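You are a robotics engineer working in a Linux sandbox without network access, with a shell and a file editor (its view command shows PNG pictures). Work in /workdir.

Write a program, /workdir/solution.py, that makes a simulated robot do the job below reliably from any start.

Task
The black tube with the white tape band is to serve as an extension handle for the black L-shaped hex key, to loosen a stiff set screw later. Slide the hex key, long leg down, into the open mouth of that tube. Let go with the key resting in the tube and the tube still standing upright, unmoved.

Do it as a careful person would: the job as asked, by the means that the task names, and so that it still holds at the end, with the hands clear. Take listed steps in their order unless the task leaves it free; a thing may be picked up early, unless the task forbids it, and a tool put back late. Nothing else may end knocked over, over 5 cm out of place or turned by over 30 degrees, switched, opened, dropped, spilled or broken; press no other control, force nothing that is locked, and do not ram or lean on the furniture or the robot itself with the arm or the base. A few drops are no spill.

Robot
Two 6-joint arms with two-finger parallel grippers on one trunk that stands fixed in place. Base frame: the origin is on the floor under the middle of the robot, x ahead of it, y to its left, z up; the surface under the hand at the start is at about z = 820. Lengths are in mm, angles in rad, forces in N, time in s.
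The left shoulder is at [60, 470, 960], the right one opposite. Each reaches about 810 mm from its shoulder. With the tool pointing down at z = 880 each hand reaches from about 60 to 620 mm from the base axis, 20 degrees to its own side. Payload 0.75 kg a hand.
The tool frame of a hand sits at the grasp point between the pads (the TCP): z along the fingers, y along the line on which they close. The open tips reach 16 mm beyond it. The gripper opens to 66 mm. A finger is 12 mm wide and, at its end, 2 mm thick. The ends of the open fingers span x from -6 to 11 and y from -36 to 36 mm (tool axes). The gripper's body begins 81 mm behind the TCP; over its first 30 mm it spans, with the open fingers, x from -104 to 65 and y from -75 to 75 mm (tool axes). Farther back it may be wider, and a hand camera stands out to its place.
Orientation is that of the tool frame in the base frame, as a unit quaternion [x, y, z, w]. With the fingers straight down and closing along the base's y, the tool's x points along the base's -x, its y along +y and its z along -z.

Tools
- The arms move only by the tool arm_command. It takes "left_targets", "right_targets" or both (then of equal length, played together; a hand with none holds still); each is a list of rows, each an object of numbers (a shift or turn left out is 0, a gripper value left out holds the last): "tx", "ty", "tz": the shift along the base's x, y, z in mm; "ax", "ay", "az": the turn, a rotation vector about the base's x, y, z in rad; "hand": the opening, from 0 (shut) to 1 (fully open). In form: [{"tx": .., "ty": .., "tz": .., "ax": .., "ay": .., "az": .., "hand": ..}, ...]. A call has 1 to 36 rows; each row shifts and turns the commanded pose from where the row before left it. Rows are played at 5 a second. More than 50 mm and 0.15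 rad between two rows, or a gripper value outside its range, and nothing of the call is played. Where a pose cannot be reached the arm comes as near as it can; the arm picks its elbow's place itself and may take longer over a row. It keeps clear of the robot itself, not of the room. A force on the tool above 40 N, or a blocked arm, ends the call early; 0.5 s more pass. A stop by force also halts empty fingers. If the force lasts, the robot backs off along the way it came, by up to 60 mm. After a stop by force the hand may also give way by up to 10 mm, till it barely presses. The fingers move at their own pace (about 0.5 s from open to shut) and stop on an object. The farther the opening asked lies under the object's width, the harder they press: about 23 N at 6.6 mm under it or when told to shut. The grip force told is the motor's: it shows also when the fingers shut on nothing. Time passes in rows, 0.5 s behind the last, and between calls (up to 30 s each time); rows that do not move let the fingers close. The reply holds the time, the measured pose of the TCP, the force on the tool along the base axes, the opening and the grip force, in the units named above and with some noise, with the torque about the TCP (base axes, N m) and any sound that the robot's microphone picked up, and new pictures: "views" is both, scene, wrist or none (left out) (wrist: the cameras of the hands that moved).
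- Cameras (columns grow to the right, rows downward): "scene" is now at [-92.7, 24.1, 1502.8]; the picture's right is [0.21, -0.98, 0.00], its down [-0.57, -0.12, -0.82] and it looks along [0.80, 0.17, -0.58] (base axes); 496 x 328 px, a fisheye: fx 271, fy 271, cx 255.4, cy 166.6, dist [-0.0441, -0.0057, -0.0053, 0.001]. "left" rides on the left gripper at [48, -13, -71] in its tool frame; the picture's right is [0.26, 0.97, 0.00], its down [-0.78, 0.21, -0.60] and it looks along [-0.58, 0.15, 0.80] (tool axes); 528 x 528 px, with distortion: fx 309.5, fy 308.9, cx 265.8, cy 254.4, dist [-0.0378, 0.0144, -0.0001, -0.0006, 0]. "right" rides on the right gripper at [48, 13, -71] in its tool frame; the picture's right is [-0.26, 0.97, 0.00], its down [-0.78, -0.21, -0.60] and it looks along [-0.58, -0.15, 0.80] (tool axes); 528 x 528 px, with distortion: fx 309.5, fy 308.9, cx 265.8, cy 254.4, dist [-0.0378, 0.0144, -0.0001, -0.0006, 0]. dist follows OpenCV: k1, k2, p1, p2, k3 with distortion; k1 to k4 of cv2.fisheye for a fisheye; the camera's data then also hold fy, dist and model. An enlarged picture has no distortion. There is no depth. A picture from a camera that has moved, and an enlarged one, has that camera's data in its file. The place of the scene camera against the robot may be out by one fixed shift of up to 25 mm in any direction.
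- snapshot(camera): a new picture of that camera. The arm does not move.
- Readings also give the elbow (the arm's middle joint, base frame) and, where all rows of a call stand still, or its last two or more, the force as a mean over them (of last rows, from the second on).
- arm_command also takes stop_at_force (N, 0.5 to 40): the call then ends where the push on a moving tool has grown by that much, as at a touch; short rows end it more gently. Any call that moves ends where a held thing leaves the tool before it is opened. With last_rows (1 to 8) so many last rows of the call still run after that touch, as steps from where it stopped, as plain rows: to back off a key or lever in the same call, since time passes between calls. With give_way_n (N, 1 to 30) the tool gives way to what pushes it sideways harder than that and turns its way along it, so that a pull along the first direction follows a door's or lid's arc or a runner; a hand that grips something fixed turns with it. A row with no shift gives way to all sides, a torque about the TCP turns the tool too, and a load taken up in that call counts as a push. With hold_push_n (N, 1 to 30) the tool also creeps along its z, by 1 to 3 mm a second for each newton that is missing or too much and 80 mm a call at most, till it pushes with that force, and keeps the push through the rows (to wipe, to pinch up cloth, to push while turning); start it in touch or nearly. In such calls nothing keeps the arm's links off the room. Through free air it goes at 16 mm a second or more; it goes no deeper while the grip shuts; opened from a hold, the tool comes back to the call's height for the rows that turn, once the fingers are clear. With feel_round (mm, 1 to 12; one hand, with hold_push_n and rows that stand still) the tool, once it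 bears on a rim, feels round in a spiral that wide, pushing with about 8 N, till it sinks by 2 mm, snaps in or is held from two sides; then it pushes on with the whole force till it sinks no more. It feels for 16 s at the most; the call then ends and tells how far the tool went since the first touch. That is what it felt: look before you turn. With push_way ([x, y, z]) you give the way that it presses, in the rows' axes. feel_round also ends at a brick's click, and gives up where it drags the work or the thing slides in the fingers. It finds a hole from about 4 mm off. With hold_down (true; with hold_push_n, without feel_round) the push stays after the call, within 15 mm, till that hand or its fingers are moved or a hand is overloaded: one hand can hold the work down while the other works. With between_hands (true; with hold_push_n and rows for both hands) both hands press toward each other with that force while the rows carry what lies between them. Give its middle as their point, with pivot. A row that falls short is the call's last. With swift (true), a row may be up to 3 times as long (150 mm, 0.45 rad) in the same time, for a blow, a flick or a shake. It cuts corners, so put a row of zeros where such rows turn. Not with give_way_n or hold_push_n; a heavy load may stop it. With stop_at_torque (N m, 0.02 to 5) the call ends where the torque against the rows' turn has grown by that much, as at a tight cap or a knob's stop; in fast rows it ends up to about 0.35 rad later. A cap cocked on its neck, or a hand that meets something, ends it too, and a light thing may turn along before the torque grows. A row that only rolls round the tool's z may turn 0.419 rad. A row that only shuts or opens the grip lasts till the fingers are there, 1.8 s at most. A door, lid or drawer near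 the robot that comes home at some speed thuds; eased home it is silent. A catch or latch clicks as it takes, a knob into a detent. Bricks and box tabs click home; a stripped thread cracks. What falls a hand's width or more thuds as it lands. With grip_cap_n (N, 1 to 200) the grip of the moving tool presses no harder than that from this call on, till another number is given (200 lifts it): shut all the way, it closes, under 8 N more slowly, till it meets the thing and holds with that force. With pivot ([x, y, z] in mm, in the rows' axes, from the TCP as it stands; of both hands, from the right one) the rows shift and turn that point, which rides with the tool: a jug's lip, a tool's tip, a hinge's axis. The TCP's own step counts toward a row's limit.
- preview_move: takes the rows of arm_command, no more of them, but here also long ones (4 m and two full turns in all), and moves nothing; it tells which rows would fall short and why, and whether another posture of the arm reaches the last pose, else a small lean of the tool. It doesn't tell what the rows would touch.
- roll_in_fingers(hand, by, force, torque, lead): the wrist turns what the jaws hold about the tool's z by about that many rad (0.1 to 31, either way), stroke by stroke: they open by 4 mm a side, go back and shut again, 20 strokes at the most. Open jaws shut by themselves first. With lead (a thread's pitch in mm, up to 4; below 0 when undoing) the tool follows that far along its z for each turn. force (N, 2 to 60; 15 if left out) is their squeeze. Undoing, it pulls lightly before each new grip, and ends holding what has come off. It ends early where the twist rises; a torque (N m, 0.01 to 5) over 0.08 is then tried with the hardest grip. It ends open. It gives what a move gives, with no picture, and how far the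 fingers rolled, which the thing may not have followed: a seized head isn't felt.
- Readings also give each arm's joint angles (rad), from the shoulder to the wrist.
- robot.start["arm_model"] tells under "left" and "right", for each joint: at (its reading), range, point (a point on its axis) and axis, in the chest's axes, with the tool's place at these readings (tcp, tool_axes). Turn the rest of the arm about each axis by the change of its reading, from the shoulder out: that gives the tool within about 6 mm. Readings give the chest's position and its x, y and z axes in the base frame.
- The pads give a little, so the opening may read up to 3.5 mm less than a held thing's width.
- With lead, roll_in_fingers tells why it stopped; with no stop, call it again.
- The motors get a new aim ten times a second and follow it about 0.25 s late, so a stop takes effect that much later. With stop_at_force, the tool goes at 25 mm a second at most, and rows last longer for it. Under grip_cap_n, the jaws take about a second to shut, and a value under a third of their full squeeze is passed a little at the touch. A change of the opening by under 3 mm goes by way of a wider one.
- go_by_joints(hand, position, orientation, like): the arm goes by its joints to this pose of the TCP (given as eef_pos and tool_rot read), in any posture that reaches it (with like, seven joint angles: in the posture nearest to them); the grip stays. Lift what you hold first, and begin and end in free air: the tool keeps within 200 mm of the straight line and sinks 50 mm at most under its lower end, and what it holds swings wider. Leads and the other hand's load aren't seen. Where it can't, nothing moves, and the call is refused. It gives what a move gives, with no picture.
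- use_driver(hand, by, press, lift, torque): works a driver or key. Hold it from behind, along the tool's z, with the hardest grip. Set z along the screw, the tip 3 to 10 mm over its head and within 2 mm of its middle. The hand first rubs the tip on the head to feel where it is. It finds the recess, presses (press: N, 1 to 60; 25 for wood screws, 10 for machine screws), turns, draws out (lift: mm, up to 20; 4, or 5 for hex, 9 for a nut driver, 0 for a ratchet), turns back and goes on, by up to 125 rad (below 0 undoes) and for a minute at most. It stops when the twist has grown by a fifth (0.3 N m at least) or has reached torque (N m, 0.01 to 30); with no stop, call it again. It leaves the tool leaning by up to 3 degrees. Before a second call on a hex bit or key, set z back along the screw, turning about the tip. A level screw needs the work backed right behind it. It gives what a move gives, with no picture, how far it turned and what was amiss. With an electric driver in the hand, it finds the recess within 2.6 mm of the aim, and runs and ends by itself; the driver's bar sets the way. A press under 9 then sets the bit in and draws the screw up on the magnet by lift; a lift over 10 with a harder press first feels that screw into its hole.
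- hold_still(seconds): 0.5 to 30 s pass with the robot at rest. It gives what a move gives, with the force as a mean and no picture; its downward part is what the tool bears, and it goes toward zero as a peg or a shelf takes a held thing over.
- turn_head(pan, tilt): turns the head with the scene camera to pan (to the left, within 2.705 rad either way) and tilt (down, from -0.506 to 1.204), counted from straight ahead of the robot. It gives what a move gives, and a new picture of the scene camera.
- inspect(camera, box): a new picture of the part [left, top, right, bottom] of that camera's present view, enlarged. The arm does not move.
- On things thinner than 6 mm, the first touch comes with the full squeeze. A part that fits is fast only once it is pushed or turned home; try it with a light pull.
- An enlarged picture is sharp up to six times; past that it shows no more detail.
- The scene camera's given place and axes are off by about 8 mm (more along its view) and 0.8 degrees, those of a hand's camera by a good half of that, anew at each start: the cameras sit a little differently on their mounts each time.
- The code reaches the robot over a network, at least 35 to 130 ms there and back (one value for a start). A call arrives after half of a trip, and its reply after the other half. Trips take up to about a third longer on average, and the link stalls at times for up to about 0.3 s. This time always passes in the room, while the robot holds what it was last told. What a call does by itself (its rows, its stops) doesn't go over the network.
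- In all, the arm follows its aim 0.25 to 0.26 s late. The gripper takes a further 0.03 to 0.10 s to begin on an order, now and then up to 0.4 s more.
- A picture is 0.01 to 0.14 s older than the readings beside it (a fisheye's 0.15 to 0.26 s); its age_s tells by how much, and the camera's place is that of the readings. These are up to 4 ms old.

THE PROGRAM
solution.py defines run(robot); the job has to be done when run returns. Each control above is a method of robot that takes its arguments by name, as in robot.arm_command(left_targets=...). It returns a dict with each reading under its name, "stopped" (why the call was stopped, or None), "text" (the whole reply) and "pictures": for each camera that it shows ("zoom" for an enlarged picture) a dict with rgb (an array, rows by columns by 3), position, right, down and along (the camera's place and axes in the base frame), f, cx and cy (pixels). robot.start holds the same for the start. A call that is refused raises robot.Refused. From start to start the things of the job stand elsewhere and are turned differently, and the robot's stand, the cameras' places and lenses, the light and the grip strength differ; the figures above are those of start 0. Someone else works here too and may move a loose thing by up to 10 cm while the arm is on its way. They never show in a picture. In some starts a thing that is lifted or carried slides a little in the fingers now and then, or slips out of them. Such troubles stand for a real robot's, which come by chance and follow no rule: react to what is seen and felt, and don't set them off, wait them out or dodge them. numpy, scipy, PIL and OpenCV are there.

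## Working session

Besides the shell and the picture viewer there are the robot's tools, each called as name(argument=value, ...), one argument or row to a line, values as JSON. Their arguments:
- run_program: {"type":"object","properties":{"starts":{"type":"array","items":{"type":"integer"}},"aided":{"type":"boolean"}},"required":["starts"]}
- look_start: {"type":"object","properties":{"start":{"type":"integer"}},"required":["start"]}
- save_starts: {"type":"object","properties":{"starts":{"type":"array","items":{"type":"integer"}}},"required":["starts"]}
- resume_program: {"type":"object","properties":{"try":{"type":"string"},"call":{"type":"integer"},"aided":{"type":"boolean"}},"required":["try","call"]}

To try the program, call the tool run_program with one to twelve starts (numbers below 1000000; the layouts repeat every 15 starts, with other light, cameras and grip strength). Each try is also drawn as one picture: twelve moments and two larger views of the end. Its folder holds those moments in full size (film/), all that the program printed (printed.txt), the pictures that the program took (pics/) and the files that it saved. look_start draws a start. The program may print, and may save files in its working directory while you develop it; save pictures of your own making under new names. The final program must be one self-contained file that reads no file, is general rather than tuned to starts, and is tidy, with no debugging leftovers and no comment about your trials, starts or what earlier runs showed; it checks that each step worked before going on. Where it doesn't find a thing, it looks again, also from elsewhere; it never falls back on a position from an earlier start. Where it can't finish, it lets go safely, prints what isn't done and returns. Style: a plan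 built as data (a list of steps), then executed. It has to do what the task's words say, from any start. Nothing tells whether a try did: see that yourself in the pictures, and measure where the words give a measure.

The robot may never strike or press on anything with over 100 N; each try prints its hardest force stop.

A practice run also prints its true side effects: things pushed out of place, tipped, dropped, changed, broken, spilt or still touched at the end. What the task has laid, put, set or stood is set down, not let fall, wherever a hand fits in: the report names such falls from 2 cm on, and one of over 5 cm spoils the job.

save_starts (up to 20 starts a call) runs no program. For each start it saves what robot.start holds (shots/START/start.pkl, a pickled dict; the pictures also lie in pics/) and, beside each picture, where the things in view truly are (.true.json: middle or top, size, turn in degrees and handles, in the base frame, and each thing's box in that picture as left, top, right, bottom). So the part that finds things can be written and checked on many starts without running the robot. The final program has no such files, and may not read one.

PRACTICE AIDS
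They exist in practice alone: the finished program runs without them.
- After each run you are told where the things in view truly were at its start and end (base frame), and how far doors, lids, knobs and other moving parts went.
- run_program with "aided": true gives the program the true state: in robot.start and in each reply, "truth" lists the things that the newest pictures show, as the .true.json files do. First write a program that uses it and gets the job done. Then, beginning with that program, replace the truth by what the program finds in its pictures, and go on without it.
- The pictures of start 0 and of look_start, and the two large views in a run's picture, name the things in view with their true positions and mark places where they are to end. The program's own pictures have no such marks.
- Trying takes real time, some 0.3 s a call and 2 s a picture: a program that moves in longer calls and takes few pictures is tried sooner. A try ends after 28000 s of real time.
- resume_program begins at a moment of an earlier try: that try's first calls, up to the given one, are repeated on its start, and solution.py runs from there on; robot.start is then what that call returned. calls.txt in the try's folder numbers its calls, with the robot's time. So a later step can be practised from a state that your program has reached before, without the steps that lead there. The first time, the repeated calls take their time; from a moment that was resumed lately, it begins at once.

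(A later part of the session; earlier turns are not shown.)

run_program(
  starts=[164,165,166,167,168,169,170,171,172,173,174,175],
)

```text
start 164: the program ran to its end; ended at 83 s after 64 calls; force stops 0; side effects: none; picture: runs/038_start164/film.png
truly, at the start (base frame, mm): hex key middle [283.0, 220.0, 822.0], turned -51.0 degrees; short tube top [312.0, 61.0, 831.0], turned -128.0 degrees; white-taped tube middle [312.0, 61.0, 896.0], turned -128.0 degrees
truly, at the end (base frame, mm): hex key middle [331.0, 53.0, 931.0], turned 156.0 degrees; short tube top [312.0, 61.0, 831.0], turned -128.0 degrees; gauge plunger middle [550.0, -450.0, 1096.0], slid to -0.0 (shut 0.0, open 45.0); red cap middle [311.0, 679.0, 830.0], turned -90.0 degrees; red cap middle [561.0, -592.0, 987.0], turned -90.0 degrees; check scale middle [335.0, -680.0, 829.0], turned -90.0 degrees; red cap middle [358.0, 705.0, 830.0], turned -90.0 degrees; red cap middle [311.0, 725.0, 830.0], turned -90.0 degrees; check scale tare button middle [249.0, -735.0, 839.0], slid to -0.0 (shut 0.0, open 2.0); red cap middle [561.0, -654.0, 987.0], turned -20.0 degrees; cap tray middle [335.0, 725.0, 829.0], turned -90.0 degrees; capped black tube middle [561.0, -592.0, 908.0], turned -90.0 degrees; red cap middle [358.0, 751.0, 830.0], turned -90.0 degrees; red cap middle [311.0, 771.0, 830.0], turned -90.0 degrees; capped black tube middle [561.0, -654.0, 908.0], turned -20.0 degrees; red cap middle [561.0, -716.0, 987.0], turned 50.0 degrees
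truly, parts that move: gauge plunger slides from 0 (shut) to 45 (open) mm: -0 at the start, -0 to -0 on the way, -0 at the end; check scale tare button slides from 0 (shut) to 2 (open) mm: -0 at the start, -0 to -0 on the way, -0 at the end
Setback at 'close in on the key': the key has been moved.
Done: the key hangs in the upright tube.

start 165: the program ran to its end; ended at 69 s after 49 calls; force stops 0; side effects: none; picture: runs/038_start165/film.png
truly, at the start (base frame, mm): hex key middle [345.0, 95.0, 822.0], turned -23.0 degrees; short tube top [427.0, -85.0, 831.0], turned 129.0 degrees; white-taped tube middle [427.0, -85.0, 896.0], turned 129.0 degrees; gauge plunger middle [600.0, -500.0, 1096.0], slid to -0.0 (shut 0.0, open 45.0)
truly, at the end (base frame, mm): hex key middle [447.0, -85.0, 931.0], turned -180.0 degrees; short tube top [427.0, -85.0, 831.0], turned 129.0 degrees; red cap middle [361.0, 629.0, 830.0], turned -90.0 degrees; red cap middle [361.0, 675.0, 830.0], turned -90.0 degrees; gauge plunger middle [600.0, -500.0, 1096.0], slid to -0.0 (shut 0.0, open 45.0); red cap middle [408.0, 655.0, 830.0], turned -90.0 degrees; cap tray middle [385.0, 675.0, 829.0], turned -90.0 degrees; red cap middle [361.0, 721.0, 830.0], turned -90.0 degrees; red cap middle [408.0, 701.0, 830.0], turned -90.0 degrees; check scale middle [385.0, -730.0, 829.0], turned -90.0 degrees; red cap middle [611.0, -642.0, 987.0], turned -90.0 degrees; check scale tare button middle [299.0, -785.0, 839.0], slid to -0.0 (shut 0.0, open 2.0); capped black tube middle [611.0, -642.0, 908.0], turned -90.0 degrees; white-taped tube middle [427.0, -85.0, 896.0], turned 129.0 degrees; red cap middle [611.0, -704.0, 987.0], turned -20.0 degrees
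truly, parts that move: gauge plunger slides from 0 (shut) to 45 (open) mm: -0 at the start, -0 to -0 on the way, -0 at the end; reset button slides from 0 (shut) to 4 (open) mm: -0 at the start, -0 to -0 on the way, -0 at the end; check scale tare button slides from 0 (shut) to 2 (open) mm: -0 at the start, -0 to -0 on the way, -0 at the end
Done: the key hangs in the upright tube.

start 166: the program ran to its end; ended at 71 s after 52 calls; force stops 0; side effects: none; picture: runs/038_start166/film.png
truly, at the start (base frame, mm): hex key middle [396.0, 77.0, 822.0], turned 14.0 degrees; short tube top [285.0, -98.0, 831.0], turned -88.0 degrees; white-taped tube middle [285.0, -98.0, 896.0], turned -88.0 degrees
truly, at the end (base frame, mm): hex key middle [303.0, -108.0, 931.0], turned 146.0 degrees; short tube top [285.0, -98.0, 831.0], turned -88.0 degrees; red cap middle [311.0, 579.0, 830.0], turned -90.0 degrees; red cap middle [358.0, 605.0, 830.0], turned -90.0 degrees; red cap middle [311.0, 625.0, 830.0], turned -90.0 degrees; gauge plunger middle [550.0, -550.0, 1096.0], slid to -0.0 (shut 0.0, open 45.0); cap tray middle [335.0, 625.0, 829.0], turned -90.0 degrees; red cap middle [358.0, 651.0, 830.0], turned -90.0 degrees; red cap middle [311.0, 671.0, 830.0], turned -90.0 degrees; rubber stamp middle [440.0, 722.0, 859.0], turned -90.0 degrees; red cap middle [561.0, -692.0, 987.0], turned -90.0 degrees; white-taped tube middle [285.0, -98.0, 896.0], turned -88.0 degrees; emergency stop button middle [607.0, 590.0, 905.0], slid to 0.0 (shut 0.0, open 8.0); check scale middle [335.0, -780.0, 829.0], turned -90.0 degrees; capped black tube middle [561.0, -692.0, 908.0], turned -90.0 degrees; red cap middle [561.0, -754.0, 987.0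], turned -20.0 degrees
truly, parts that move: emergency stop button slides from 0 (shut) to 8 (open) mm: 0 at the start, 0 to 0 on the way, 0 at the end; gauge plunger slides from 0 (shut) to 45 (open) mm: -0 at the start, -0 to -0 on the way, -0 at the end; reset button slides from 0 (shut) to 4 (open) mm: -0 at the start, -0 to -0 on the way, -0 at the end
Done: the key hangs in the upright tube.

start 167: the program ran to its end; ended at 74 s after 52 calls; force stops 0; side effects: none; picture: runs/038_start167/film.png
truly, at the start (base frame, mm): hex key middle [343.0, 117.0, 822.0], turned 126.0 degrees; short tube top [376.0, -3.0, 831.0], turned -70.0 degrees; white-taped tube middle [376.0, -3.0, 896.0], turned -70.0 degrees; red cap middle [361.0, 629.0, 830.0], turned -90.0 degrees
truly, at the end (base frame, mm): hex key middle [396.0, -4.0, 931.0], turned 175.0 degrees; short tube top [376.0, -3.0, 831.0], turned -70.0 degrees; red cap middle [361.0, 629.0, 830.0], turned -90.0 degrees; gauge plunger middle [600.0, -500.0, 1096.0], slid to -0.0 (shut 0.0, open 45.0); red cap middle [361.0, 675.0, 830.0], turned -90.0 degrees; red cap middle [408.0, 655.0, 830.0], turned -90.0 degrees; cap tray middle [385.0, 675.0, 829.0], turned -90.0 degrees; red cap middle [361.0, 721.0, 830.0], turned -90.0 degrees; red cap middle [408.0, 701.0, 830.0], turned -90.0 degrees; check scale middle [385.0, -730.0, 829.0], turned -90.0 degrees; red cap middle [611.0, -642.0, 987.0], turned -90.0 degrees; check scale tare button middle [299.0, -785.0, 839.0], slid to -0.0 (shut 0.0, open 2.0); capped black tube middle [611.0, -642.0, 908.0], turned -90.0 degrees; red cap middle [611.0, -704.0, 987.0], turned -20.0 degrees
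truly, parts that move: gauge plunger slides from 0 (shut) to 45 (open) mm: -0 at the start, -0 to -0 on the way, -0 at the end; reset button slides from 0 (shut) to 4 (open) mm: -0 at the start, -0 to -0 on the way, -0 at the end; check scale tare button slides from 0 (shut) to 2 (open) mm: -0 at the start, -0 to -0 on the way, -0 at the end
Done: the key hangs in the upright tube.

start 168: the program ran to its end; ended at 67 s after 49 calls; force stops 0; side effects: none; picture: runs/038_start168/film.png
truly, at the start (base frame, mm): hex key middle [370.0, 273.0, 822.0], turned -16.0 degrees; short tube top [409.0, -141.0, 831.0], turned -174.0 degrees; white-taped tube middle [409.0, -141.0, 896.0], turned -174.0 degrees; gauge plunger middle [550.0, -450.0, 1096.0], slid to -0.0 (shut 0.0, open 45.0)
truly, at the end (base frame, mm): hex key middle [429.0, -141.0, 931.0], turned 177.0 degrees; short tube top [409.0, -141.0, 831.0], turned -174.0 degrees; gauge plunger middle [550.0, -450.0, 1096.0], slid to -0.0 (shut 0.0, open 45.0); red cap middle [311.0, 679.0, 830.0], turned -90.0 degrees; red cap middle [561.0, -592.0, 987.0], turned -90.0 degrees; check scale middle [335.0, -680.0, 829.0], turned -90.0 degrees; red cap middle [358.0, 705.0, 830.0], turned -90.0 degrees; red cap middle [311.0, 725.0, 830.0], turned -90.0 degrees; check scale tare button middle [249.0, -735.0, 839.0], slid to -0.0 (shut 0.0, open 2.0); red cap middle [561.0, -654.0, 987.0], turned -20.0 degrees; cap tray middle [335.0, 725.0, 829.0], turned -90.0 degrees; capped black tube middle [561.0, -592.0, 908.0], turned -90.0 degrees; red cap middle [358.0, 751.0, 830.0], turned -90.0 degrees; white-taped tube middle [409.0, -141.0, 896.0], turned -174.0 degrees; red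 cap middle [311.0, 771.0, 830.0], turned -90.0 degrees; capped black tube middle [561.0, -654.0, 908.0], turned -20.0 degrees
truly, parts that move: gauge plunger slides from 0 (shut) to 45 (open) mm: -0 at the start, -0 to -0 on the way, -0 at the end; outfeed guard slides from 0 (shut) to 380 (open) mm: 0 at the start, 0 to 0 on the way, 0 at the end; reset button slides from 0 (shut) to 4 (open) mm: -0 at the start, -0 to -0 on the way, -0 at the end; check scale tare button slides from 0 (shut) to 2 (open) mm: -0 at the start, -0 to -0 on the way, -0 at the end
Done: the key hangs in the upright tube.

start 169: the program ran to its end; ended at 72 s after 54 calls; force stops 0; side effects: none; picture: runs/038_start169/film.png
truly, at the start (base frame, mm): hex key middle [381.0, 233.0, 822.0], turned -31.0 degrees; short tube top [539.0, -46.0, 831.0], turned -85.0 degrees; white-taped tube middle [539.0, -46.0, 896.0], turned -85.0 degrees
truly, at the end (base frame, mm): hex key middle [556.0, -36.0, 931.0], turned -158.0 degrees; short tube top [539.0, -46.0, 831.0], turned -85.0 degrees; red cap middle [361.0, 629.0, 830.0], turned -90.0 degrees; gauge plunger middle [600.0, -500.0, 1096.0], slid to -0.0 (shut 0.0, open 45.0); red cap middle [361.0, 675.0, 830.0], turned -90.0 degrees; red cap middle [408.0, 655.0, 830.0], turned -90.0 degrees; cap tray middle [385.0, 675.0, 829.0], turned -90.0 degrees; red cap middle [361.0, 721.0, 830.0], turned -90.0 degrees; red cap middle [408.0, 701.0, 830.0], turned -90.0 degrees; check scale middle [385.0, -730.0, 829.0], turned -90.0 degrees; red cap middle [611.0, -642.0, 987.0], turned -90.0 degrees; check scale tare button middle [299.0, -785.0, 839.0], slid to -0.0 (shut 0.0, open 2.0); capped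 black tube middle [611.0, -642.0, 908.0], turned -90.0 degrees; red cap middle [611.0, -704.0, 987.0], turned -20.0 degrees
truly, parts that move: gauge plunger slides from 0 (shut) to 45 (open) mm: -0 at the start, -0 to -0 on the way, -0 at the end; reset button slides from 0 (shut) to 4 (open) mm: -0 at the start, -0 to -0 on the way, -0 at the end; check scale tare button slides from 0 (shut) to 2 (open) mm: -0 at the start, -0 to -0 on the way, -0 at the end
Done: the key hangs in the upright tube.

start 170: the program ran to its end; ended at 121 s after 92 calls; force stops 0; side effects: none; picture: runs/038_start170/film.png
truly, at the start (base frame, mm): hex key middle [447.0, 214.0, 822.0], turned -161.0 degrees; short tube top [418.0, 129.0, 831.0], turned 77.0 degrees; white-taped tube middle [418.0, 129.0, 896.0], turned 77.0 degrees; red cap middle [361.0, 679.0, 830.0], turned -90.0 degrees; red cap middle [408.0, 705.0, 830.0], turned -90.0 degrees; red cap middle [361.0, 725.0, 830.0], turned -90.0 degrees; cap tray middle [385.0, 725.0, 829.0], turned -90.0 degrees; cycle button middle [576.0, 730.0, 883.0], slid to -0.0 (shut 0.0, open 4.0); red cap middle [408.0, 751.0, 830.0], turned -90.0 degrees; emergency stop button middle [657.0, 690.0, 905.0], slid to 0.0 (shut 0.0, open 8.0)
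truly, at the end (base frame, mm): hex key middle [439.0, 132.0, 931.0], turned -170.0 degrees; short tube top [418.0, 129.0, 831.0], turned 77.0 degrees; red cap middle [361.0, 679.0, 830.0], turned -90.0 degrees; gauge plunger middle [600.0, -450.0, 1096.0], slid to -0.0 (shut 0.0, open 45.0); check scale middle [385.0, -680.0, 829.0], turned -90.0 degrees; red cap middle [361.0, 725.0, 830.0], turned -90.0 degrees; red cap middle [408.0, 705.0, 830.0], turned -90.0 degrees; check scale tare button middle [299.0, -735.0, 839.0], slid to -0.0 (shut 0.0, open 2.0); cap tray middle [385.0, 725.0, 829.0], turned -90.0 degrees; red cap middle [611.0, -592.0, 987.0], turned -90.0 degrees; white-taped tube middle [418.0, 129.0, 896.0], turned 77.0 degrees; red cap middle [408.0, 751.0, 830.0], turned -90.0 degrees; red cap middle [361.0, 771.0, 830.0], turned -90.0 degrees; red cap middle [611.0, -654.0, 987.0], turned -20.0 degrees; capped black tube middle [611.0, -592.0, 908.0], turned -90.0 degrees
truly, parts that move: cycle button slides from 0 (shut) to 4 (open) mm: -0 at the start, -0 to -0 on the way, -0 at the end; emergency stop button slides from 0 (shut) to 8 (open) mm: 0 at the start, 0 to 0 on the way, 0 at the end; gauge plunger slides from 0 (shut) to 45 (open) mm: -0 at the start, -0 to -0 on the way, -0 at the end; check scale tare button slides from 0 (shut) to 2 (open) mm: -0 at the start, -0 to -0 on the way, -0 at the end
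Setback at 'close in on the key': the key has been moved.
Done: the key hangs in the upright tube.

start 171: the program ran to its end; ended at 83 s after 55 calls; force stops 0; side effects: none; picture: runs/038_start171/film.png
truly, at the start (base frame, mm): hex key middle [294.0, 21.0, 822.0], turned 57.0 degrees; short tube top [465.0, -178.0, 831.0], turned 142.0 degrees; white-taped tube middle [465.0, -178.0, 896.0], turned 142.0 degrees
truly, at the end (base frame, mm): hex key middle [484.0, -172.0, 931.0], turned -158.0 degrees; short tube top [465.0, -178.0, 831.0], turned 142.0 degrees; gauge plunger middle [550.0, -500.0, 1096.0], slid to -0.0 (shut 0.0, open 45.0); red cap middle [311.0, 629.0, 830.0], turned -90.0 degrees; red cap middle [358.0, 655.0, 830.0], turned -90.0 degrees; red cap middle [311.0, 675.0, 830.0], turned -90.0 degrees; cap tray middle [335.0, 675.0, 829.0], turned -90.0 degrees; red cap middle [358.0, 701.0, 830.0], turned -90.0 degrees; red cap middle [311.0, 721.0, 830.0], turned -90.0 degrees; red cap middle [561.0, -642.0, 987.0], turned -90.0 degrees; check scale middle [335.0, -730.0, 829.0], turned -90.0 degrees; white-taped tube middle [465.0, -178.0, 896.0], turned 142.0 degrees; capped black tube middle [561.0, -642.0, 908.0], turned -90.0 degrees; red cap middle [561.0, -704.0, 987.0], turned -20.0 degrees; emergency stop button middle [607.0, 640.0, 905.0], slid to 0.0 (shut 0.0, open 8.0); rubber stamp middle [440.0, 772.0, 859.0], turned -90.0 degrees
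truly, parts that move: emergency stop button slides from 0 (shut) to 8 (open) mm: 0 at the start, 0 to 0 on the way, 0 at the end; gauge plunger slides from 0 (shut) to 45 (open) mm: -0 at the start, -0 to -0 on the way, -0 at the end
Done: the key hangs in the upright tube.

start 172: the program ran to its end; ended at 159 s after 105 calls; force stops 0; side effects: none; picture: runs/038_start172/film.png
truly, at the start (base frame, mm): hex key middle [370.0, 143.0, 822.0], turned -3.0 degrees; short tube top [479.0, 132.0, 831.0], turned 6.0 degrees; white-taped tube middle [479.0, 132.0, 896.0], turned 6.0 degrees
truly, at the end (base frame, mm): hex key middle [494.0, 145.0, 931.0], turned -132.0 degrees; short tube top [479.0, 132.0, 831.0], turned 6.0 degrees; gauge plunger middle [600.0, -450.0, 1096.0], slid to -0.0 (shut 0.0, open 45.0); red cap middle [361.0, 679.0, 830.0], turned -90.0 degrees; check scale middle [385.0, -680.0, 829.0], turned -90.0 degrees; check scale tare button middle [299.0, -735.0, 839.0], slid to -0.0 (shut 0.0, open 2.0); red cap middle [361.0, 725.0, 830.0], turned -90.0 degrees; red cap middle [408.0, 705.0, 830.0], turned -90.0 degrees; cap tray middle [385.0, 725.0, 829.0], turned -90.0 degrees; red cap middle [611.0, -592.0, 987.0], turned -90.0 degrees; red cap middle [361.0, 771.0, 830.0], turned -90.0 degrees; red cap middle [408.0, 751.0, 830.0], turned -90.0 degrees; red cap middle [611.0, -654.0, 987.0], turned -20.0 degrees; capped black tube middle [611.0, -592.0, 908.0], turned -90.0 degrees; white-taped tube middle [479.0, 132.0, 896.0], turned 6.0 degrees
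truly, parts that move: gauge plunger slides from 0 (shut) to 45 (open) mm: -0 at the start, -0 to -0 on the way, -0 at the end; check scale tare button slides from 0 (shut) to 2 (open) mm: -0 at the start, -0 to -0 on the way, -0 at the end
Setback at 'take the key': the key is not in the fingers.
Setback at 'free the hands': stopped in row 3 (left hand): the held thing left the tool; the commanded pose is now the measured one.
Done: the key hangs in the upright tube.

start 173: the program ran to its end; ended at 65 s after 49 calls; force stops 0; side effects: none; picture: runs/038_start173/film.png
truly, at the start (base frame, mm): hex key middle [514.0, 182.0, 822.0], turned 173.0 degrees; short tube top [322.0, -21.0, 831.0], turned 92.0 degrees; white-taped tube middle [322.0, -21.0, 896.0], turned 92.0 degrees; red cap middle [311.0, 629.0, 830.0], turned -90.0 degrees; emergency stop button middle [607.0, 640.0, 905.0], slid to 0.0 (shut 0.0, open 8.0); red cap middle [358.0, 655.0, 830.0], turned -90.0 degrees
truly, at the end (base frame, mm): hex key middle [340.0, -30.0, 931.0], turned 147.0 degrees; short tube top [322.0, -21.0, 831.0], turned 92.0 degrees; gauge plunger middle [550.0, -500.0, 1096.0], slid to -0.0 (shut 0.0, open 45.0); red cap middle [311.0, 629.0, 830.0], turned -90.0 degrees; red cap middle [358.0, 655.0, 830.0], turned -90.0 degrees; red cap middle [311.0, 675.0, 830.0], turned -90.0 degrees; cap tray middle [335.0, 675.0, 829.0], turned -90.0 degrees; red cap middle [358.0, 701.0, 830.0], turned -90.0 degrees; red cap middle [311.0, 721.0, 830.0], turned -90.0 degrees; red cap middle [561.0, -642.0, 987.0], turned -90.0 degrees; check scale middle [335.0, -730.0, 829.0], turned -90.0 degrees; capped black tube middle [561.0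, -642.0, 908.0], turned -90.0 degrees; red cap middle [561.0, -704.0, 987.0], turned -20.0 degrees; rubber stamp middle [440.0, 772.0, 859.0], turned -90.0 degrees; emergency stop button middle [607.0, 640.0, 905.0], slid to 0.0 (shut 0.0, open 8.0); capped black tube middle [561.0, -704.0, 908.0], turned -20.0 degrees
truly, parts that move: emergency stop button slides from 0 (shut) to 8 (open) mm: 0 at the start, 0 to 0 on the way, 0 at the end; gauge plunger slides from 0 (shut) to 45 (open) mm: -0 at the start, -0 to -0 on the way, -0 at the end
Done: the key hangs in the upright tube.

start 174: the program ran to its end; ended at 119 s after 83 calls; force stops 0; side effects: none; picture: runs/038_start174/film.png
truly, at the start (base frame, mm): hex key middle [546.0, 147.0, 822.0], turned -9.0 degrees; short tube top [433.0, 5.0, 831.0], turned 49.0 degrees; white-taped tube middle [433.0, 5.0, 896.0], turned 49.0 degrees
truly, at the end (base frame, mm): hex key middle [453.0, 10.0, 931.0], turned -170.0 degrees; short tube top [433.0, 5.0, 831.0], turned 49.0 degrees; gauge plunger middle [600.0, -450.0, 1096.0], slid to -0.0 (shut 0.0, open 45.0); red cap middle [361.0, 679.0, 830.0], turned -90.0 degrees; check scale middle [385.0, -680.0, 829.0], turned -90.0 degrees; red cap middle [361.0, 725.0, 830.0], turned -90.0 degrees; red cap middle [408.0, 705.0, 830.0], turned -90.0 degrees; check scale tare button middle [299.0, -735.0, 839.0], slid to -0.0 (shut 0.0, open 2.0); cap tray middle [385.0, 725.0, 829.0], turned -90.0 degrees; red cap middle [611.0, -592.0, 987.0], turned -90.0 degrees; red cap middle [408.0, 751.0, 830.0], turned -90.0 degrees; red cap middle [361.0, 771.0, 830.0], turned -90.0 degrees; red cap middle [611.0, -654.0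, 987.0], turned -20.0 degrees; capped black tube middle [611.0, -592.0, 908.0], turned -90.0 degrees
truly, parts that move: gauge plunger slides from 0 (shut) to 45 (open) mm: -0 at the start, -0 to -0 on the way, -0 at the end; reset button slides from 0 (shut) to 4 (open) mm: -0 at the start, -0 to -0 on the way, -0 at the end; emergency stop button slides from 0 (shut) to 8 (open) mm: 0 at the start, 0 to 0 on the way, 0 at the end; check scale tare button slides from 0 (shut) to 2 (open) mm: -0 at the start, -0 to -0 on the way, -0 at the end
Done: the key hangs in the upright tube.

start 175: the program ran to its end; ended at 82 s after 62 calls; force stops 0; side effects: none; picture: runs/038_start175/film.png
truly, at the start (base frame, mm): hex key middle [404.0, 237.0, 822.0], turned 43.0 degrees; short tube top [436.0, -158.0, 831.0], turned 151.0 degrees; white-taped tube middle [436.0, -158.0, 896.0], turned 151.0 degrees
truly, at the end (base frame, mm): hex key middle [456.0, -156.0, 931.0], turned -175.0 degrees; short tube top [436.0, -158.0, 831.0], turned 151.0 degrees; gauge plunger middle [550.0, -500.0, 1096.0], slid to -0.0 (shut 0.0, open 45.0); red cap middle [311.0, 629.0, 830.0], turned -90.0 degrees; red cap middle [358.0, 655.0, 830.0], turned -90.0 degrees; red cap middle [311.0, 675.0, 830.0], turned -90.0 degrees; cap tray middle [335.0, 675.0, 829.0], turned -90.0 degrees; red cap middle [358.0, 701.0, 830.0], turned -90.0 degrees; red cap middle [311.0, 721.0, 830.0], turned -90.0 degrees; red cap middle [561.0, -642.0, 987.0], turned -90.0 degrees; check scale middle [335.0, -730.0, 829.0], turned -90.0 degrees; white-taped tube middle [436.0, -158.0, 896.0], turned 151.0 degrees; capped black tube middle [561.0, -642.0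, 908.0], turned -90.0 degrees; red cap middle [561.0, -704.0, 987.0], turned -20.0 degrees; emergency stop button middle [607.0, 640.0, 905.0], slid to 0.0 (shut 0.0, open 8.0); rubber stamp middle [440.0, 772.0, 859.0], turned -90.0 degrees
truly, parts that move: emergency stop button slides from 0 (shut) to 8 (open) mm: 0 at the start, 0 to 0 on the way, 0 at the end; gauge plunger slides from 0 (shut) to 45 (open) mm: -0 at the start, -0 to -0 on the way, -0 at the end; dose dial turns from 0 (shut) to 90 (open) degrees: 0 at the start, 0 to 0 on the way, 0 at the end
Setback at 'close in on the key': the key has been moved.
Done: the key hangs in the upright tube.
```

```bash
cd /workdir && cmp solution.py old/solution_final2.py && echo same && wc -l solution.py && ls runs | tail -14 && grep -n -i -E "open\(|pickle|dbg|truth|imwrite|imread|start [0-9]|trial" solution.py | head
```

```text
same
1400 solution.py
037_start98
037_start99
038_start164
038_start165
038_start166
038_start167
038_start168
038_start169
038_start170
038_start171
038_start172
038_start173
038_start174
038_start175
413:    def trial(ahead):
421:    return max(map(trial, (0, -8, 8, -16, 16)), key=lambda result: result[0].score)
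971:Trial = namedtuple("Trial", "score share belief confirmed")
1035:    def adopt(self, trials, least_hits, least_share=0.6):
1037:        good = [(belief, fit) for belief, fit in trials if convincing(fit, least_hits, least_share)]
1039:            self.believe(max(good, key=lambda trial: trial[1].score)[0])
1049:        trials = [self.belief.placing(thing, guess, self.ANYWHERE).seeing(view, thing)
1052:        on_bench = [(belief, fit) for belief, fit in trials
1058:        trials = [self.belief.placing("key", hanging(self.tube, self.heading + turn), self.AT_REST).seeing(view, "key")
1060:        resting = [(belief, fit) for belief, fit in trials if rests_in(belief.where("tube"), belief.where("key"))]
```

run_program(
  starts=[176,177,178,179,180,181,182,183,184,185,186,187],
)

```text
start 176: the program ran to its end; ended at 115 s after 76 calls; force stops 0; side effects: none; picture: runs/039_start176/film.png
truly, at the start (base frame, mm): hex key middle [318.0, 104.0, 822.0], turned 74.0 degrees; short tube top [506.0, -20.0, 831.0], turned 172.0 degrees; white-taped tube middle [506.0, -20.0, 896.0], turned 172.0 degrees; gauge plunger middle [550.0, -450.0, 1096.0], slid to -0.0 (shut 0.0, open 45.0)
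truly, at the end (base frame, mm): hex key middle [523.0, -10.0, 931.0], turned -158.0 degrees; short tube top [506.0, -20.0, 831.0], turned 172.0 degrees; gauge plunger middle [550.0, -450.0, 1096.0], slid to -0.0 (shut 0.0, open 45.0); red cap middle [311.0, 679.0, 830.0], turned -90.0 degrees; red cap middle [561.0, -592.0, 987.0], turned -90.0 degrees; check scale middle [335.0, -680.0, 829.0], turned -90.0 degrees; red cap middle [358.0, 705.0, 830.0], turned -90.0 degrees; red cap middle [311.0, 725.0, 830.0], turned -90.0 degrees; cap tray middle [335.0, 725.0, 829.0], turned -90.0 degrees; check scale tare button middle [249.0, -735.0, 839.0], slid to -0.0 (shut 0.0, open 2.0); red cap middle [561.0, -654.0, 987.0], turned -20.0 degrees; capped black tube middle [561.0, -592.0, 908.0], turned -90.0 degrees; red cap middle [358.0, 751.0, 830.0], turned -90.0 degrees; red cap middle [311.0, 771.0, 830.0], turned -90.0 degrees; capped black tube middle [561.0, -654.0, 908.0], turned -20.0 degrees; red cap middle [561.0, -716.0, 987.0], turned 50.0 degrees
truly, parts that move: gauge plunger slides from 0 (shut) to 45 (open) mm: -0 at the start, -0 to -0 on the way, -0 at the end; check scale tare button slides from 0 (shut) to 2 (open) mm: -0 at the start, -0 to -0 on the way, -0 at the end
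Setback at 'turn the key upright': stopped in row 16 (left hand): the held thing left the tool; the commanded pose is now the measured one.
Done: the key hangs in the upright tube.

start 177: the program ran to its end; ended at 128 s after 89 calls; force stops 0; side effects: none; picture: runs/039_start177/film.png
truly, at the start (base frame, mm): hex key middle [468.0, 58.0, 822.0], turned 62.0 degrees; short tube top [420.0, -191.0, 831.0], turned 67.0 degrees; white-taped tube middle [420.0, -191.0, 896.0], turned 67.0 degrees; gauge plunger middle [550.0, -550.0, 1096.0], slid to -0.0 (shut 0.0, open 45.0)
truly, at the end (base frame, mm): hex key middle [439.0, -186.0, 931.0], turned -171.0 degrees; short tube top [420.0, -191.0, 831.0], turned 67.0 degrees; red cap middle [311.0, 579.0, 830.0], turned -90.0 degrees; gauge plunger middle [550.0, -550.0, 1096.0], slid to -0.0 (shut 0.0, open 45.0); red cap middle [311.0, 625.0, 830.0], turned -90.0 degrees; red cap middle [358.0, 605.0, 830.0], turned -90.0 degrees; cap tray middle [335.0, 625.0, 829.0], turned -90.0 degrees; red cap middle [358.0, 651.0, 830.0], turned -90.0 degrees; red cap middle [311.0, 671.0, 830.0], turned -90.0 degrees; white-taped tube middle [420.0, -191.0, 896.0], turned 67.0 degrees; red cap middle [561.0, -692.0, 987.0], turned -90.0 degrees; rubber stamp middle [440.0, 722.0, 859.0], turned -90.0 degrees; check scale middle [335.0, -780.0, 829.0], turned -90.0 degrees; emergency stop button middle [607.0, 590.0, 905.0], slid to 0.0 (shut 0.0, open 8.0); capped black tube middle [561.0, -692.0, 908.0], turned -90.0 degrees; red cap middle [561.0, -754.0, 987.0], turned -20.0 degrees
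truly, parts that move: gauge plunger slides from 0 (shut) to 45 (open) mm: -0 at the start, -0 to -0 on the way, -0 at the end; reset button slides from 0 (shut) to 4 (open) mm: -0 at the start, -0 to -0 on the way, -0 at the end; emergency stop button slides from 0 (shut) to 8 (open) mm: 0 at the start, 0 to 0 on the way, 0 at the end
Setback at 'close in on the key': the key has been moved.
Done: the key hangs in the upright tube.

start 178: the program ran to its end; ended at 117 s after 84 calls; force stops 0; side effects: none; picture: runs/039_start178/film.png
truly, at the start (base frame, mm): hex key middle [478.0, 53.0, 822.0], turned 95.0 degrees; short tube top [397.0, 33.0, 831.0], turned -169.0 degrees; white-taped tube middle [397.0, 33.0, 896.0], turned -169.0 degrees
truly, at the end (base frame, mm): hex key middle [417.0, 36.0, 931.0], turned -174.0 degrees; short tube top [397.0, 33.0, 831.0], turned -169.0 degrees; red cap middle [361.0, 629.0, 830.0], turned -90.0 degrees; red cap middle [361.0, 675.0, 830.0], turned -90.0 degrees; gauge plunger middle [600.0, -500.0, 1096.0], slid to -0.0 (shut 0.0, open 45.0); red cap middle [408.0, 655.0, 830.0], turned -90.0 degrees; cap tray middle [385.0, 675.0, 829.0], turned -90.0 degrees; red cap middle [361.0, 721.0, 830.0], turned -90.0 degrees; red cap middle [408.0, 701.0, 830.0], turned -90.0 degrees; check scale middle [385.0, -730.0, 829.0], turned -90.0 degrees; red cap middle [611.0, -642.0, 987.0], turned -90.0 degrees; check scale tare button middle [299.0, -785.0, 839.0], slid to -0.0 (shut 0.0, open 2.0); capped black tube middle [611.0, -642.0, 908.0], turned -90.0 degrees; red cap middle [611.0, -704.0, 987.0], turned -20.0 degrees
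truly, parts that move: gauge plunger slides from 0 (shut) to 45 (open) mm: -0 at the start, -0 to -0 on the way, -0 at the end; check scale tare button slides from 0 (shut) to 2 (open) mm: -0 at the start, -0 to -0 on the way, -0 at the end
Done: the key hangs in the upright tube.

start 179: the program ran to its end; ended at 113 s after 88 calls; force stops 0; side effects: none; picture: runs/039_start179/film.png
truly, at the start (base frame, mm): hex key middle [283.0, 220.0, 822.0], turned -51.0 degrees; short tube top [312.0, 61.0, 831.0], turned -128.0 degrees; white-taped tube middle [312.0, 61.0, 896.0], turned -128.0 degrees; red cap middle [311.0, 679.0, 830.0], turned -90.0 degrees; red cap middle [358.0, 705.0, 830.0], turned -90.0 degrees; red cap middle [311.0, 725.0, 830.0], turned -90.0 degrees; reset button middle [526.0, 682.0, 883.0], slid to -0.0 (shut 0.0, open 4.0); cap tray middle [335.0, 725.0, 829.0], turned -90.0 degrees
truly, at the end (base frame, mm): hex key middle [331.0, 53.0, 931.0], turned 158.0 degrees; short tube top [312.0, 61.0, 831.0], turned -128.0 degrees; gauge plunger middle [550.0, -450.0, 1096.0], slid to -0.0 (shut 0.0, open 45.0); red cap middle [311.0, 679.0, 830.0], turned -90.0 degrees; red cap middle [561.0, -592.0, 987.0], turned -90.0 degrees; check scale middle [335.0, -680.0, 829.0], turned -90.0 degrees; red cap middle [358.0, 705.0, 830.0], turned -90.0 degrees; red cap middle [311.0, 725.0, 830.0], turned -90.0 degrees; check scale tare button middle [249.0, -735.0, 839.0], slid to -0.0 (shut 0.0, open 2.0); red cap middle [561.0, -654.0, 987.0], turned -20.0 degrees; cap tray middle [335.0, 725.0, 829.0], turned -90.0 degrees; capped black tube middle [561.0, -592.0, 908.0], turned -90.0 degrees; red cap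 middle [358.0, 751.0, 830.0], turned -90.0 degrees; red cap middle [311.0, 771.0, 830.0], turned -90.0 degrees; capped black tube middle [561.0, -654.0, 908.0], turned -20.0 degrees; red cap middle [561.0, -716.0, 987.0], turned 50.0 degrees
truly, parts that move: reset button slides from 0 (shut) to 4 (open) mm: -0 at the start, -0 to -0 on the way, -0 at the end; cycle button slides from 0 (shut) to 4 (open) mm: -0 at the start, -0 to -0 on the way, -0 at the end; gauge plunger slides from 0 (shut) to 45 (open) mm: -0 at the start, -0 to -0 on the way, -0 at the end; check scale tare button slides from 0 (shut) to 2 (open) mm: -0 at the start, -0 to -0 on the way, -0 at the end
Setback at 'close in on the key': the key has been moved.
Done: the key hangs in the upright tube.

start 180: the program ran to its end; ended at 76 s after 53 calls; force stops 0; side effects: none; picture: runs/039_start180/film.png
truly, at the start (base frame, mm): hex key middle [345.0, 95.0, 822.0], turned -23.0 degrees; short tube top [427.0, -85.0, 831.0], turned 129.0 degrees; white-taped tube middle [427.0, -85.0, 896.0], turned 129.0 degrees; gauge plunger middle [600.0, -500.0, 1096.0], slid to -0.0 (shut 0.0, open 45.0)
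truly, at the end (base frame, mm): hex key middle [447.0, -86.0, 931.0], turned -180.0 degrees; short tube top [427.0, -85.0, 831.0], turned 129.0 degrees; red cap middle [361.0, 629.0, 830.0], turned -90.0 degrees; gauge plunger middle [600.0, -500.0, 1096.0], slid to -0.0 (shut 0.0, open 45.0); red cap middle [361.0, 675.0, 830.0], turned -90.0 degrees; red cap middle [408.0, 655.0, 830.0], turned -90.0 degrees; cap tray middle [385.0, 675.0, 829.0], turned -90.0 degrees; red cap middle [361.0, 721.0, 830.0], turned -90.0 degrees; red cap middle [408.0, 701.0, 830.0], turned -90.0 degrees; check scale middle [385.0, -730.0, 829.0], turned -90.0 degrees; red cap middle [611.0, -642.0, 987.0], turned -90.0 degrees; check scale tare button middle [299.0, -785.0, 839.0], slid to -0.0 (shut 0.0, open 2.0); capped black tube middle [611.0, -642.0, 908.0], turned -90.0 degrees; red cap middle [611.0, -704.0, 987.0], turned -20.0 degrees
truly, parts that move: gauge plunger slides from 0 (shut) to 45 (open) mm: -0 at the start, -0 to -0 on the way, -0 at the end; reset button slides from 0 (shut) to 4 (open) mm: -0 at the start, -0 to -0 on the way, -0 at the end; cycle button slides from 0 (shut) to 4 (open) mm: -0 at the start, -0 to -0 on the way, -0 at the end; check scale tare button slides from 0 (shut) to 2 (open) mm: -0 at the start, -0 to -0 on the way, -0 at the end
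Done: the key hangs in the upright tube.

start 181: the program ran to its end; ended at 142 s after 104 calls; force stops 0; side effects: none; picture: runs/039_start181/film.png
truly, at the start (base frame, mm): hex key middle [396.0, 77.0, 822.0], turned 14.0 degrees; short tube top [285.0, -98.0, 831.0], turned -88.0 degrees; white-taped tube middle [285.0, -98.0, 896.0], turned -88.0 degrees; gauge plunger middle [550.0, -550.0, 1096.0], slid to -0.0 (shut 0.0, open 45.0)
truly, at the end (base frame, mm): hex key middle [303.0, -108.0, 931.0], turned 146.0 degrees; short tube top [285.0, -98.0, 831.0], turned -88.0 degrees; red cap middle [311.0, 579.0, 830.0], turned -90.0 degrees; red cap middle [358.0, 605.0, 830.0], turned -90.0 degrees; red cap middle [311.0, 625.0, 830.0], turned -90.0 degrees; gauge plunger middle [550.0, -550.0, 1096.0], slid to -0.0 (shut 0.0, open 45.0); cap tray middle [335.0, 625.0, 829.0], turned -90.0 degrees; red cap middle [358.0, 651.0, 830.0], turned -90.0 degrees; red cap middle [311.0, 671.0, 830.0], turned -90.0 degrees; rubber stamp middle [440.0, 722.0, 859.0], turned -90.0 degrees; red cap middle [561.0, -692.0, 987.0], turned -90.0 degrees; white-taped tube middle [285.0, -98.0, 896.0], turned -88.0 degrees; emergency stop button middle [607.0, 590.0, 905.0], slid to 0.0 (shut 0.0, open 8.0); check scale middle [335.0, -780.0, 829.0], turned -90.0 degrees; capped black tube middle [561.0, -692.0, 908.0], turned -90.0 degrees; batch card middle [295.0, 810.0, 821.0], turned -86.0 degrees
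truly, parts that move: gauge plunger slides from 0 (shut) to 45 (open) mm: -0 at the start, -0 to -0 on the way, -0 at the end; emergency stop button slides from 0 (shut) to 8 (open) mm: 0 at the start, 0 to 0 on the way, 0 at the end; reset button slides from 0 (shut) to 4 (open) mm: -0 at the start, -0 to -0 on the way, -0 at the end
Setback at 'turn the key upright': stopped in row 33 (left hand): the held thing left the tool; the commanded pose is now the measured one.
Done: the key hangs in the upright tube.

start 182: the program ran to its end; ended at 71 s after 51 calls; force stops 0; side effects: none; picture: runs/039_start182/film.png
truly, at the start (base frame, mm): hex key middle [343.0, 117.0, 822.0], turned 126.0 degrees; short tube top [376.0, -3.0, 831.0], turned -70.0 degrees; white-taped tube middle [376.0, -3.0, 896.0], turned -70.0 degrees
truly, at the end (base frame, mm): hex key middle [396.0, -8.0, 931.0], turned 167.0 degrees; short tube top [376.0, -3.0, 831.0], turned -70.0 degrees; red cap middle [361.0, 629.0, 830.0], turned -90.0 degrees; gauge plunger middle [600.0, -500.0, 1096.0], slid to -0.0 (shut 0.0, open 45.0); red cap middle [361.0, 675.0, 830.0], turned -90.0 degrees; red cap middle [408.0, 655.0, 830.0], turned -90.0 degrees; cap tray middle [385.0, 675.0, 829.0], turned -90.0 degrees; red cap middle [361.0, 721.0, 830.0], turned -90.0 degrees; red cap middle [408.0, 701.0, 830.0], turned -90.0 degrees; check scale middle [385.0, -730.0, 829.0], turned -90.0 degrees; red cap middle [611.0, -642.0, 987.0], turned -90.0 degrees; check scale tare button middle [299.0, -785.0, 839.0], slid to -0.0 (shut 0.0, open 2.0); capped black tube middle [611.0, -642.0, 908.0], turned -90.0 degrees; red cap middle [611.0, -704.0, 987.0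], turned -20.0 degrees
truly, parts that move: gauge plunger slides from 0 (shut) to 45 (open) mm: -0 at the start, -0 to -0 on the way, -0 at the end; check scale tare button slides from 0 (shut) to 2 (open) mm: -0 at the start, -0 to -0 on the way, -0 at the end
Done: the key hangs in the upright tube.

start 183: the program ran to its end; ended at 69 s after 49 calls; force stops 0; side effects: none; picture: runs/039_start183/film.png
truly, at the start (base frame, mm): hex key middle [370.0, 273.0, 822.0], turned -16.0 degrees; short tube top [409.0, -141.0, 831.0], turned -174.0 degrees; white-taped tube middle [409.0, -141.0, 896.0], turned -174.0 degrees
truly, at the end (base frame, mm): hex key middle [429.0, -141.0, 931.0], turned -175.0 degrees; short tube top [409.0, -141.0, 831.0], turned -174.0 degrees; gauge plunger middle [550.0, -450.0, 1096.0], slid to -0.0 (shut 0.0, open 45.0); red cap middle [311.0, 679.0, 830.0], turned -90.0 degrees; red cap middle [561.0, -592.0, 987.0], turned -90.0 degrees; check scale middle [335.0, -680.0, 829.0], turned -90.0 degrees; red cap middle [358.0, 705.0, 830.0], turned -90.0 degrees; red cap middle [311.0, 725.0, 830.0], turned -90.0 degrees; check scale tare button middle [249.0, -735.0, 839.0], slid to -0.0 (shut 0.0, open 2.0); red cap middle [561.0, -654.0, 987.0], turned -20.0 degrees; cap tray middle [335.0, 725.0, 829.0], turned -90.0 degrees; capped black tube middle [561.0, -592.0, 908.0], turned -90.0 degrees; red cap middle [358.0, 751.0, 830.0], turned -90.0 degrees; white-taped tube middle [409.0, -141.0, 896.0], turned -174.0 degrees; red cap middle [311.0, 771.0, 830.0], turned -90.0 degrees; capped black tube middle [561.0, -654.0, 908.0], turned -20.0 degrees
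truly, parts that move: gauge plunger slides from 0 (shut) to 45 (open) mm: -0 at the start, -0 to -0 on the way, -0 at the end; reset button slides from 0 (shut) to 4 (open) mm: -0 at the start, -0 to -0 on the way, -0 at the end; check scale tare button slides from 0 (shut) to 2 (open) mm: -0 at the start, -0 to -0 on the way, -0 at the end
Done: the key hangs in the upright tube.

start 184: the program ran to its end; ended at 75 s after 54 calls; force stops 0; side effects: none; picture: runs/039_start184/film.png
truly, at the start (base frame, mm): hex key middle [381.0, 233.0, 822.0], turned -31.0 degrees; short tube top [539.0, -46.0, 831.0], turned -84.0 degrees; white-taped tube middle [539.0, -46.0, 896.0], turned -84.0 degrees; red cap middle [361.0, 629.0, 830.0], turned -90.0 degrees; red cap middle [408.0, 655.0, 830.0], turned -90.0 degrees
truly, at the end (base frame, mm): hex key middle [555.0, -33.0, 931.0], turned -145.0 degrees; short tube top [539.0, -46.0, 831.0], turned -84.0 degrees; red cap middle [361.0, 629.0, 830.0], turned -90.0 degrees; gauge plunger middle [600.0, -500.0, 1096.0], slid to -0.0 (shut 0.0, open 45.0); red cap middle [361.0, 675.0, 830.0], turned -90.0 degrees; red cap middle [408.0, 655.0, 830.0], turned -90.0 degrees; cap tray middle [385.0, 675.0, 829.0], turned -90.0 degrees; red cap middle [361.0, 721.0, 830.0], turned -90.0 degrees; red cap middle [408.0, 701.0, 830.0], turned -90.0 degrees; check scale middle [385.0, -730.0, 829.0], turned -90.0 degrees; red cap middle [611.0, -642.0, 987.0], turned -90.0 degrees; check scale tare button middle [299.0, -785.0, 839.0], slid to -0.0 (shut 0.0, open 2.0); capped black tube middle [611.0, -642.0, 908.0], turned -90.0 degrees; red cap middle [611.0, -704.0, 987.0], turned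 -20.0 degrees
truly, parts that move: gauge plunger slides from 0 (shut) to 45 (open) mm: -0 at the start, -0 to -0 on the way, -0 at the end; reset button slides from 0 (shut) to 4 (open) mm: -0 at the start, -0 to -0 on the way, -0 at the end; check scale tare button slides from 0 (shut) to 2 (open) mm: -0 at the start, -0 to -0 on the way, -0 at the end
Done: the key hangs in the upright tube.

start 185: the program ran to its end; ended at 215 s after 154 calls; force stops 0; side effects: none; picture: runs/039_start185/film.png
truly, at the start (base frame, mm): hex key middle [447.0, 214.0, 822.0], turned -161.0 degrees; short tube top [418.0, 129.0, 831.0], turned 77.0 degrees; white-taped tube middle [418.0, 129.0, 896.0], turned 77.0 degrees
truly, at the end (base frame, mm): hex key middle [438.0, 132.0, 931.0], turned -168.0 degrees; short tube top [418.0, 129.0, 831.0], turned 77.0 degrees; red cap middle [361.0, 679.0, 830.0], turned -90.0 degrees; gauge plunger middle [600.0, -450.0, 1096.0], slid to -0.0 (shut 0.0, open 45.0); check scale middle [385.0, -680.0, 829.0], turned -90.0 degrees; red cap middle [361.0, 725.0, 830.0], turned -90.0 degrees; red cap middle [408.0, 705.0, 830.0], turned -90.0 degrees; check scale tare button middle [299.0, -735.0, 839.0], slid to -0.0 (shut 0.0, open 2.0); cap tray middle [385.0, 725.0, 829.0], turned -90.0 degrees; red cap middle [611.0, -592.0, 987.0], turned -90.0 degrees; red cap middle [408.0, 751.0, 830.0], turned -90.0 degrees; red cap middle [361.0, 771.0, 830.0], turned -90.0 degrees; white-taped tube middle [418.0, 129.0, 896.0], turned 77.0 degrees; red cap middle [611.0, -654.0, 987.0], turned -20.0 degrees; capped black tube middle [611.0, -592.0, 908.0], turned -90.0 degrees
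truly, parts that move: reset button slides from 0 (shut) to 4 (open) mm: -0 at the start, -0 to -0 on the way, -0 at the end; gauge plunger slides from 0 (shut) to 45 (open) mm: -0 at the start, -0 to -0 on the way, -0 at the end; emergency stop button slides from 0 (shut) to 8 (open) mm: 0 at the start, 0 to 0 on the way, 0 at the end; cycle button slides from 0 (shut) to 4 (open) mm: -0 at the start, -0 to -0 on the way, -0 at the end; check scale tare button slides from 0 (shut) to 2 (open) mm: -0 at the start, -0 to -0 on the way, -0 at the end
Setback at 'take the key': the key is not seen in the fingers.
Setback at 'free the hands': stopped in row 1 (left hand): the held thing left the tool; the commanded pose is now the measured one.
Setback at 'take the key': stopped in row 7 (left hand): the held thing left the tool; the commanded pose is now the measured one.
Done: the key hangs in the upright tube.

start 186: the program ran to its end; ended at 82 s after 54 calls; force stops 0; side effects: none; picture: runs/039_start186/film.png
truly, at the start (base frame, mm): hex key middle [294.0, 21.0, 822.0], turned 57.0 degrees; short tube top [465.0, -178.0, 831.0], turned 142.0 degrees; white-taped tube middle [465.0, -178.0, 896.0], turned 142.0 degrees; red cap middle [561.0, -642.0, 987.0], turned -90.0 degrees; outfeed guard middle [702.0, -553.0, 1151.0], slid to 0.0 (shut 0.0, open 380.0); capped black tube middle [561.0, -642.0, 908.0], turned -90.0 degrees; red cap middle [561.0, -704.0, 987.0], turned -20.0 degrees
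truly, at the end (base frame, mm): hex key middle [485.0, -173.0, 931.0], turned -162.0 degrees; short tube top [465.0, -178.0, 831.0], turned 142.0 degrees; gauge plunger middle [550.0, -500.0, 1096.0], slid to -0.0 (shut 0.0, open 45.0); red cap middle [311.0, 629.0, 830.0], turned -90.0 degrees; red cap middle [358.0, 655.0, 830.0], turned -90.0 degrees; red cap middle [311.0, 675.0, 830.0], turned -90.0 degrees; cap tray middle [335.0, 675.0, 829.0], turned -90.0 degrees; red cap middle [358.0, 701.0, 830.0], turned -90.0 degrees; red cap middle [311.0, 721.0, 830.0], turned -90.0 degrees; red cap middle [561.0, -642.0, 987.0], turned -90.0 degrees; check scale middle [335.0, -730.0, 829.0], turned -90.0 degrees; white-taped tube middle [465.0, -178.0, 896.0], turned 142.0 degrees; capped black tube middle [561.0, -642.0, 908.0], turned -90.0 degrees; red cap middle [561.0, -704.0, 987.0], turned -20.0 degrees; emergency stop button middle [607.0, 640.0, 905.0], slid to 0.0 (shut 0.0, open 8.0); rubber stamp middle [440.0, 772.0, 859.0], turned -90.0 degrees
truly, parts that move: outfeed guard slides from 0 (shut) to 380 (open) mm: 0 at the start, 0 to 0 on the way, 0 at the end; gauge plunger slides from 0 (shut) to 45 (open) mm: -0 at the start, -0 to -0 on the way, -0 at the end; emergency stop button slides from 0 (shut) to 8 (open) mm: 0 at the start, 0 to 0 on the way, 0 at the end
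Done: the key hangs in the upright tube.

start 187: the program ran to its end; ended at 114 s after 78 calls; force stops 0; side effects: none; picture: runs/039_start187/film.png
truly, at the start (base frame, mm): hex key middle [370.0, 143.0, 822.0], turned -3.0 degrees; short tube top [479.0, 132.0, 831.0], turned 6.0 degrees; white-taped tube middle [479.0, 132.0, 896.0], turned 6.0 degrees
truly, at the end (base frame, mm): hex key middle [495.0, 144.0, 931.0], turned -147.0 degrees; short tube top [479.0, 132.0, 831.0], turned 6.0 degrees; gauge plunger middle [600.0, -450.0, 1096.0], slid to -0.0 (shut 0.0, open 45.0); red cap middle [361.0, 679.0, 830.0], turned -90.0 degrees; check scale middle [385.0, -680.0, 829.0], turned -90.0 degrees; check scale tare button middle [299.0, -735.0, 839.0], slid to -0.0 (shut 0.0, open 2.0); red cap middle [361.0, 725.0, 830.0], turned -90.0 degrees; red cap middle [408.0, 705.0, 830.0], turned -90.0 degrees; red cap middle [611.0, -592.0, 987.0], turned -90.0 degrees; cap tray middle [385.0, 725.0, 829.0], turned -90.0 degrees; red cap middle [361.0, 771.0, 830.0], turned -90.0 degrees; red cap middle [408.0, 751.0, 830.0], turned -90.0 degrees; red cap middle [611.0, -654.0, 987.0], turned -20.0 degrees; capped black tube middle [611.0, -592.0, 908.0], turned -90.0 degrees; white-taped tube middle [479.0, 132.0, 896.0], turned 6.0 degrees
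truly, parts that move: gauge plunger slides from 0 (shut) to 45 (open) mm: -0 at the start, -0 to -0 on the way, -0 at the end; check scale tare button slides from 0 (shut) to 2 (open) mm: -0 at the start, -0 to -0 on the way, -0 at the end
Done: the key hangs in the upright tube.
```

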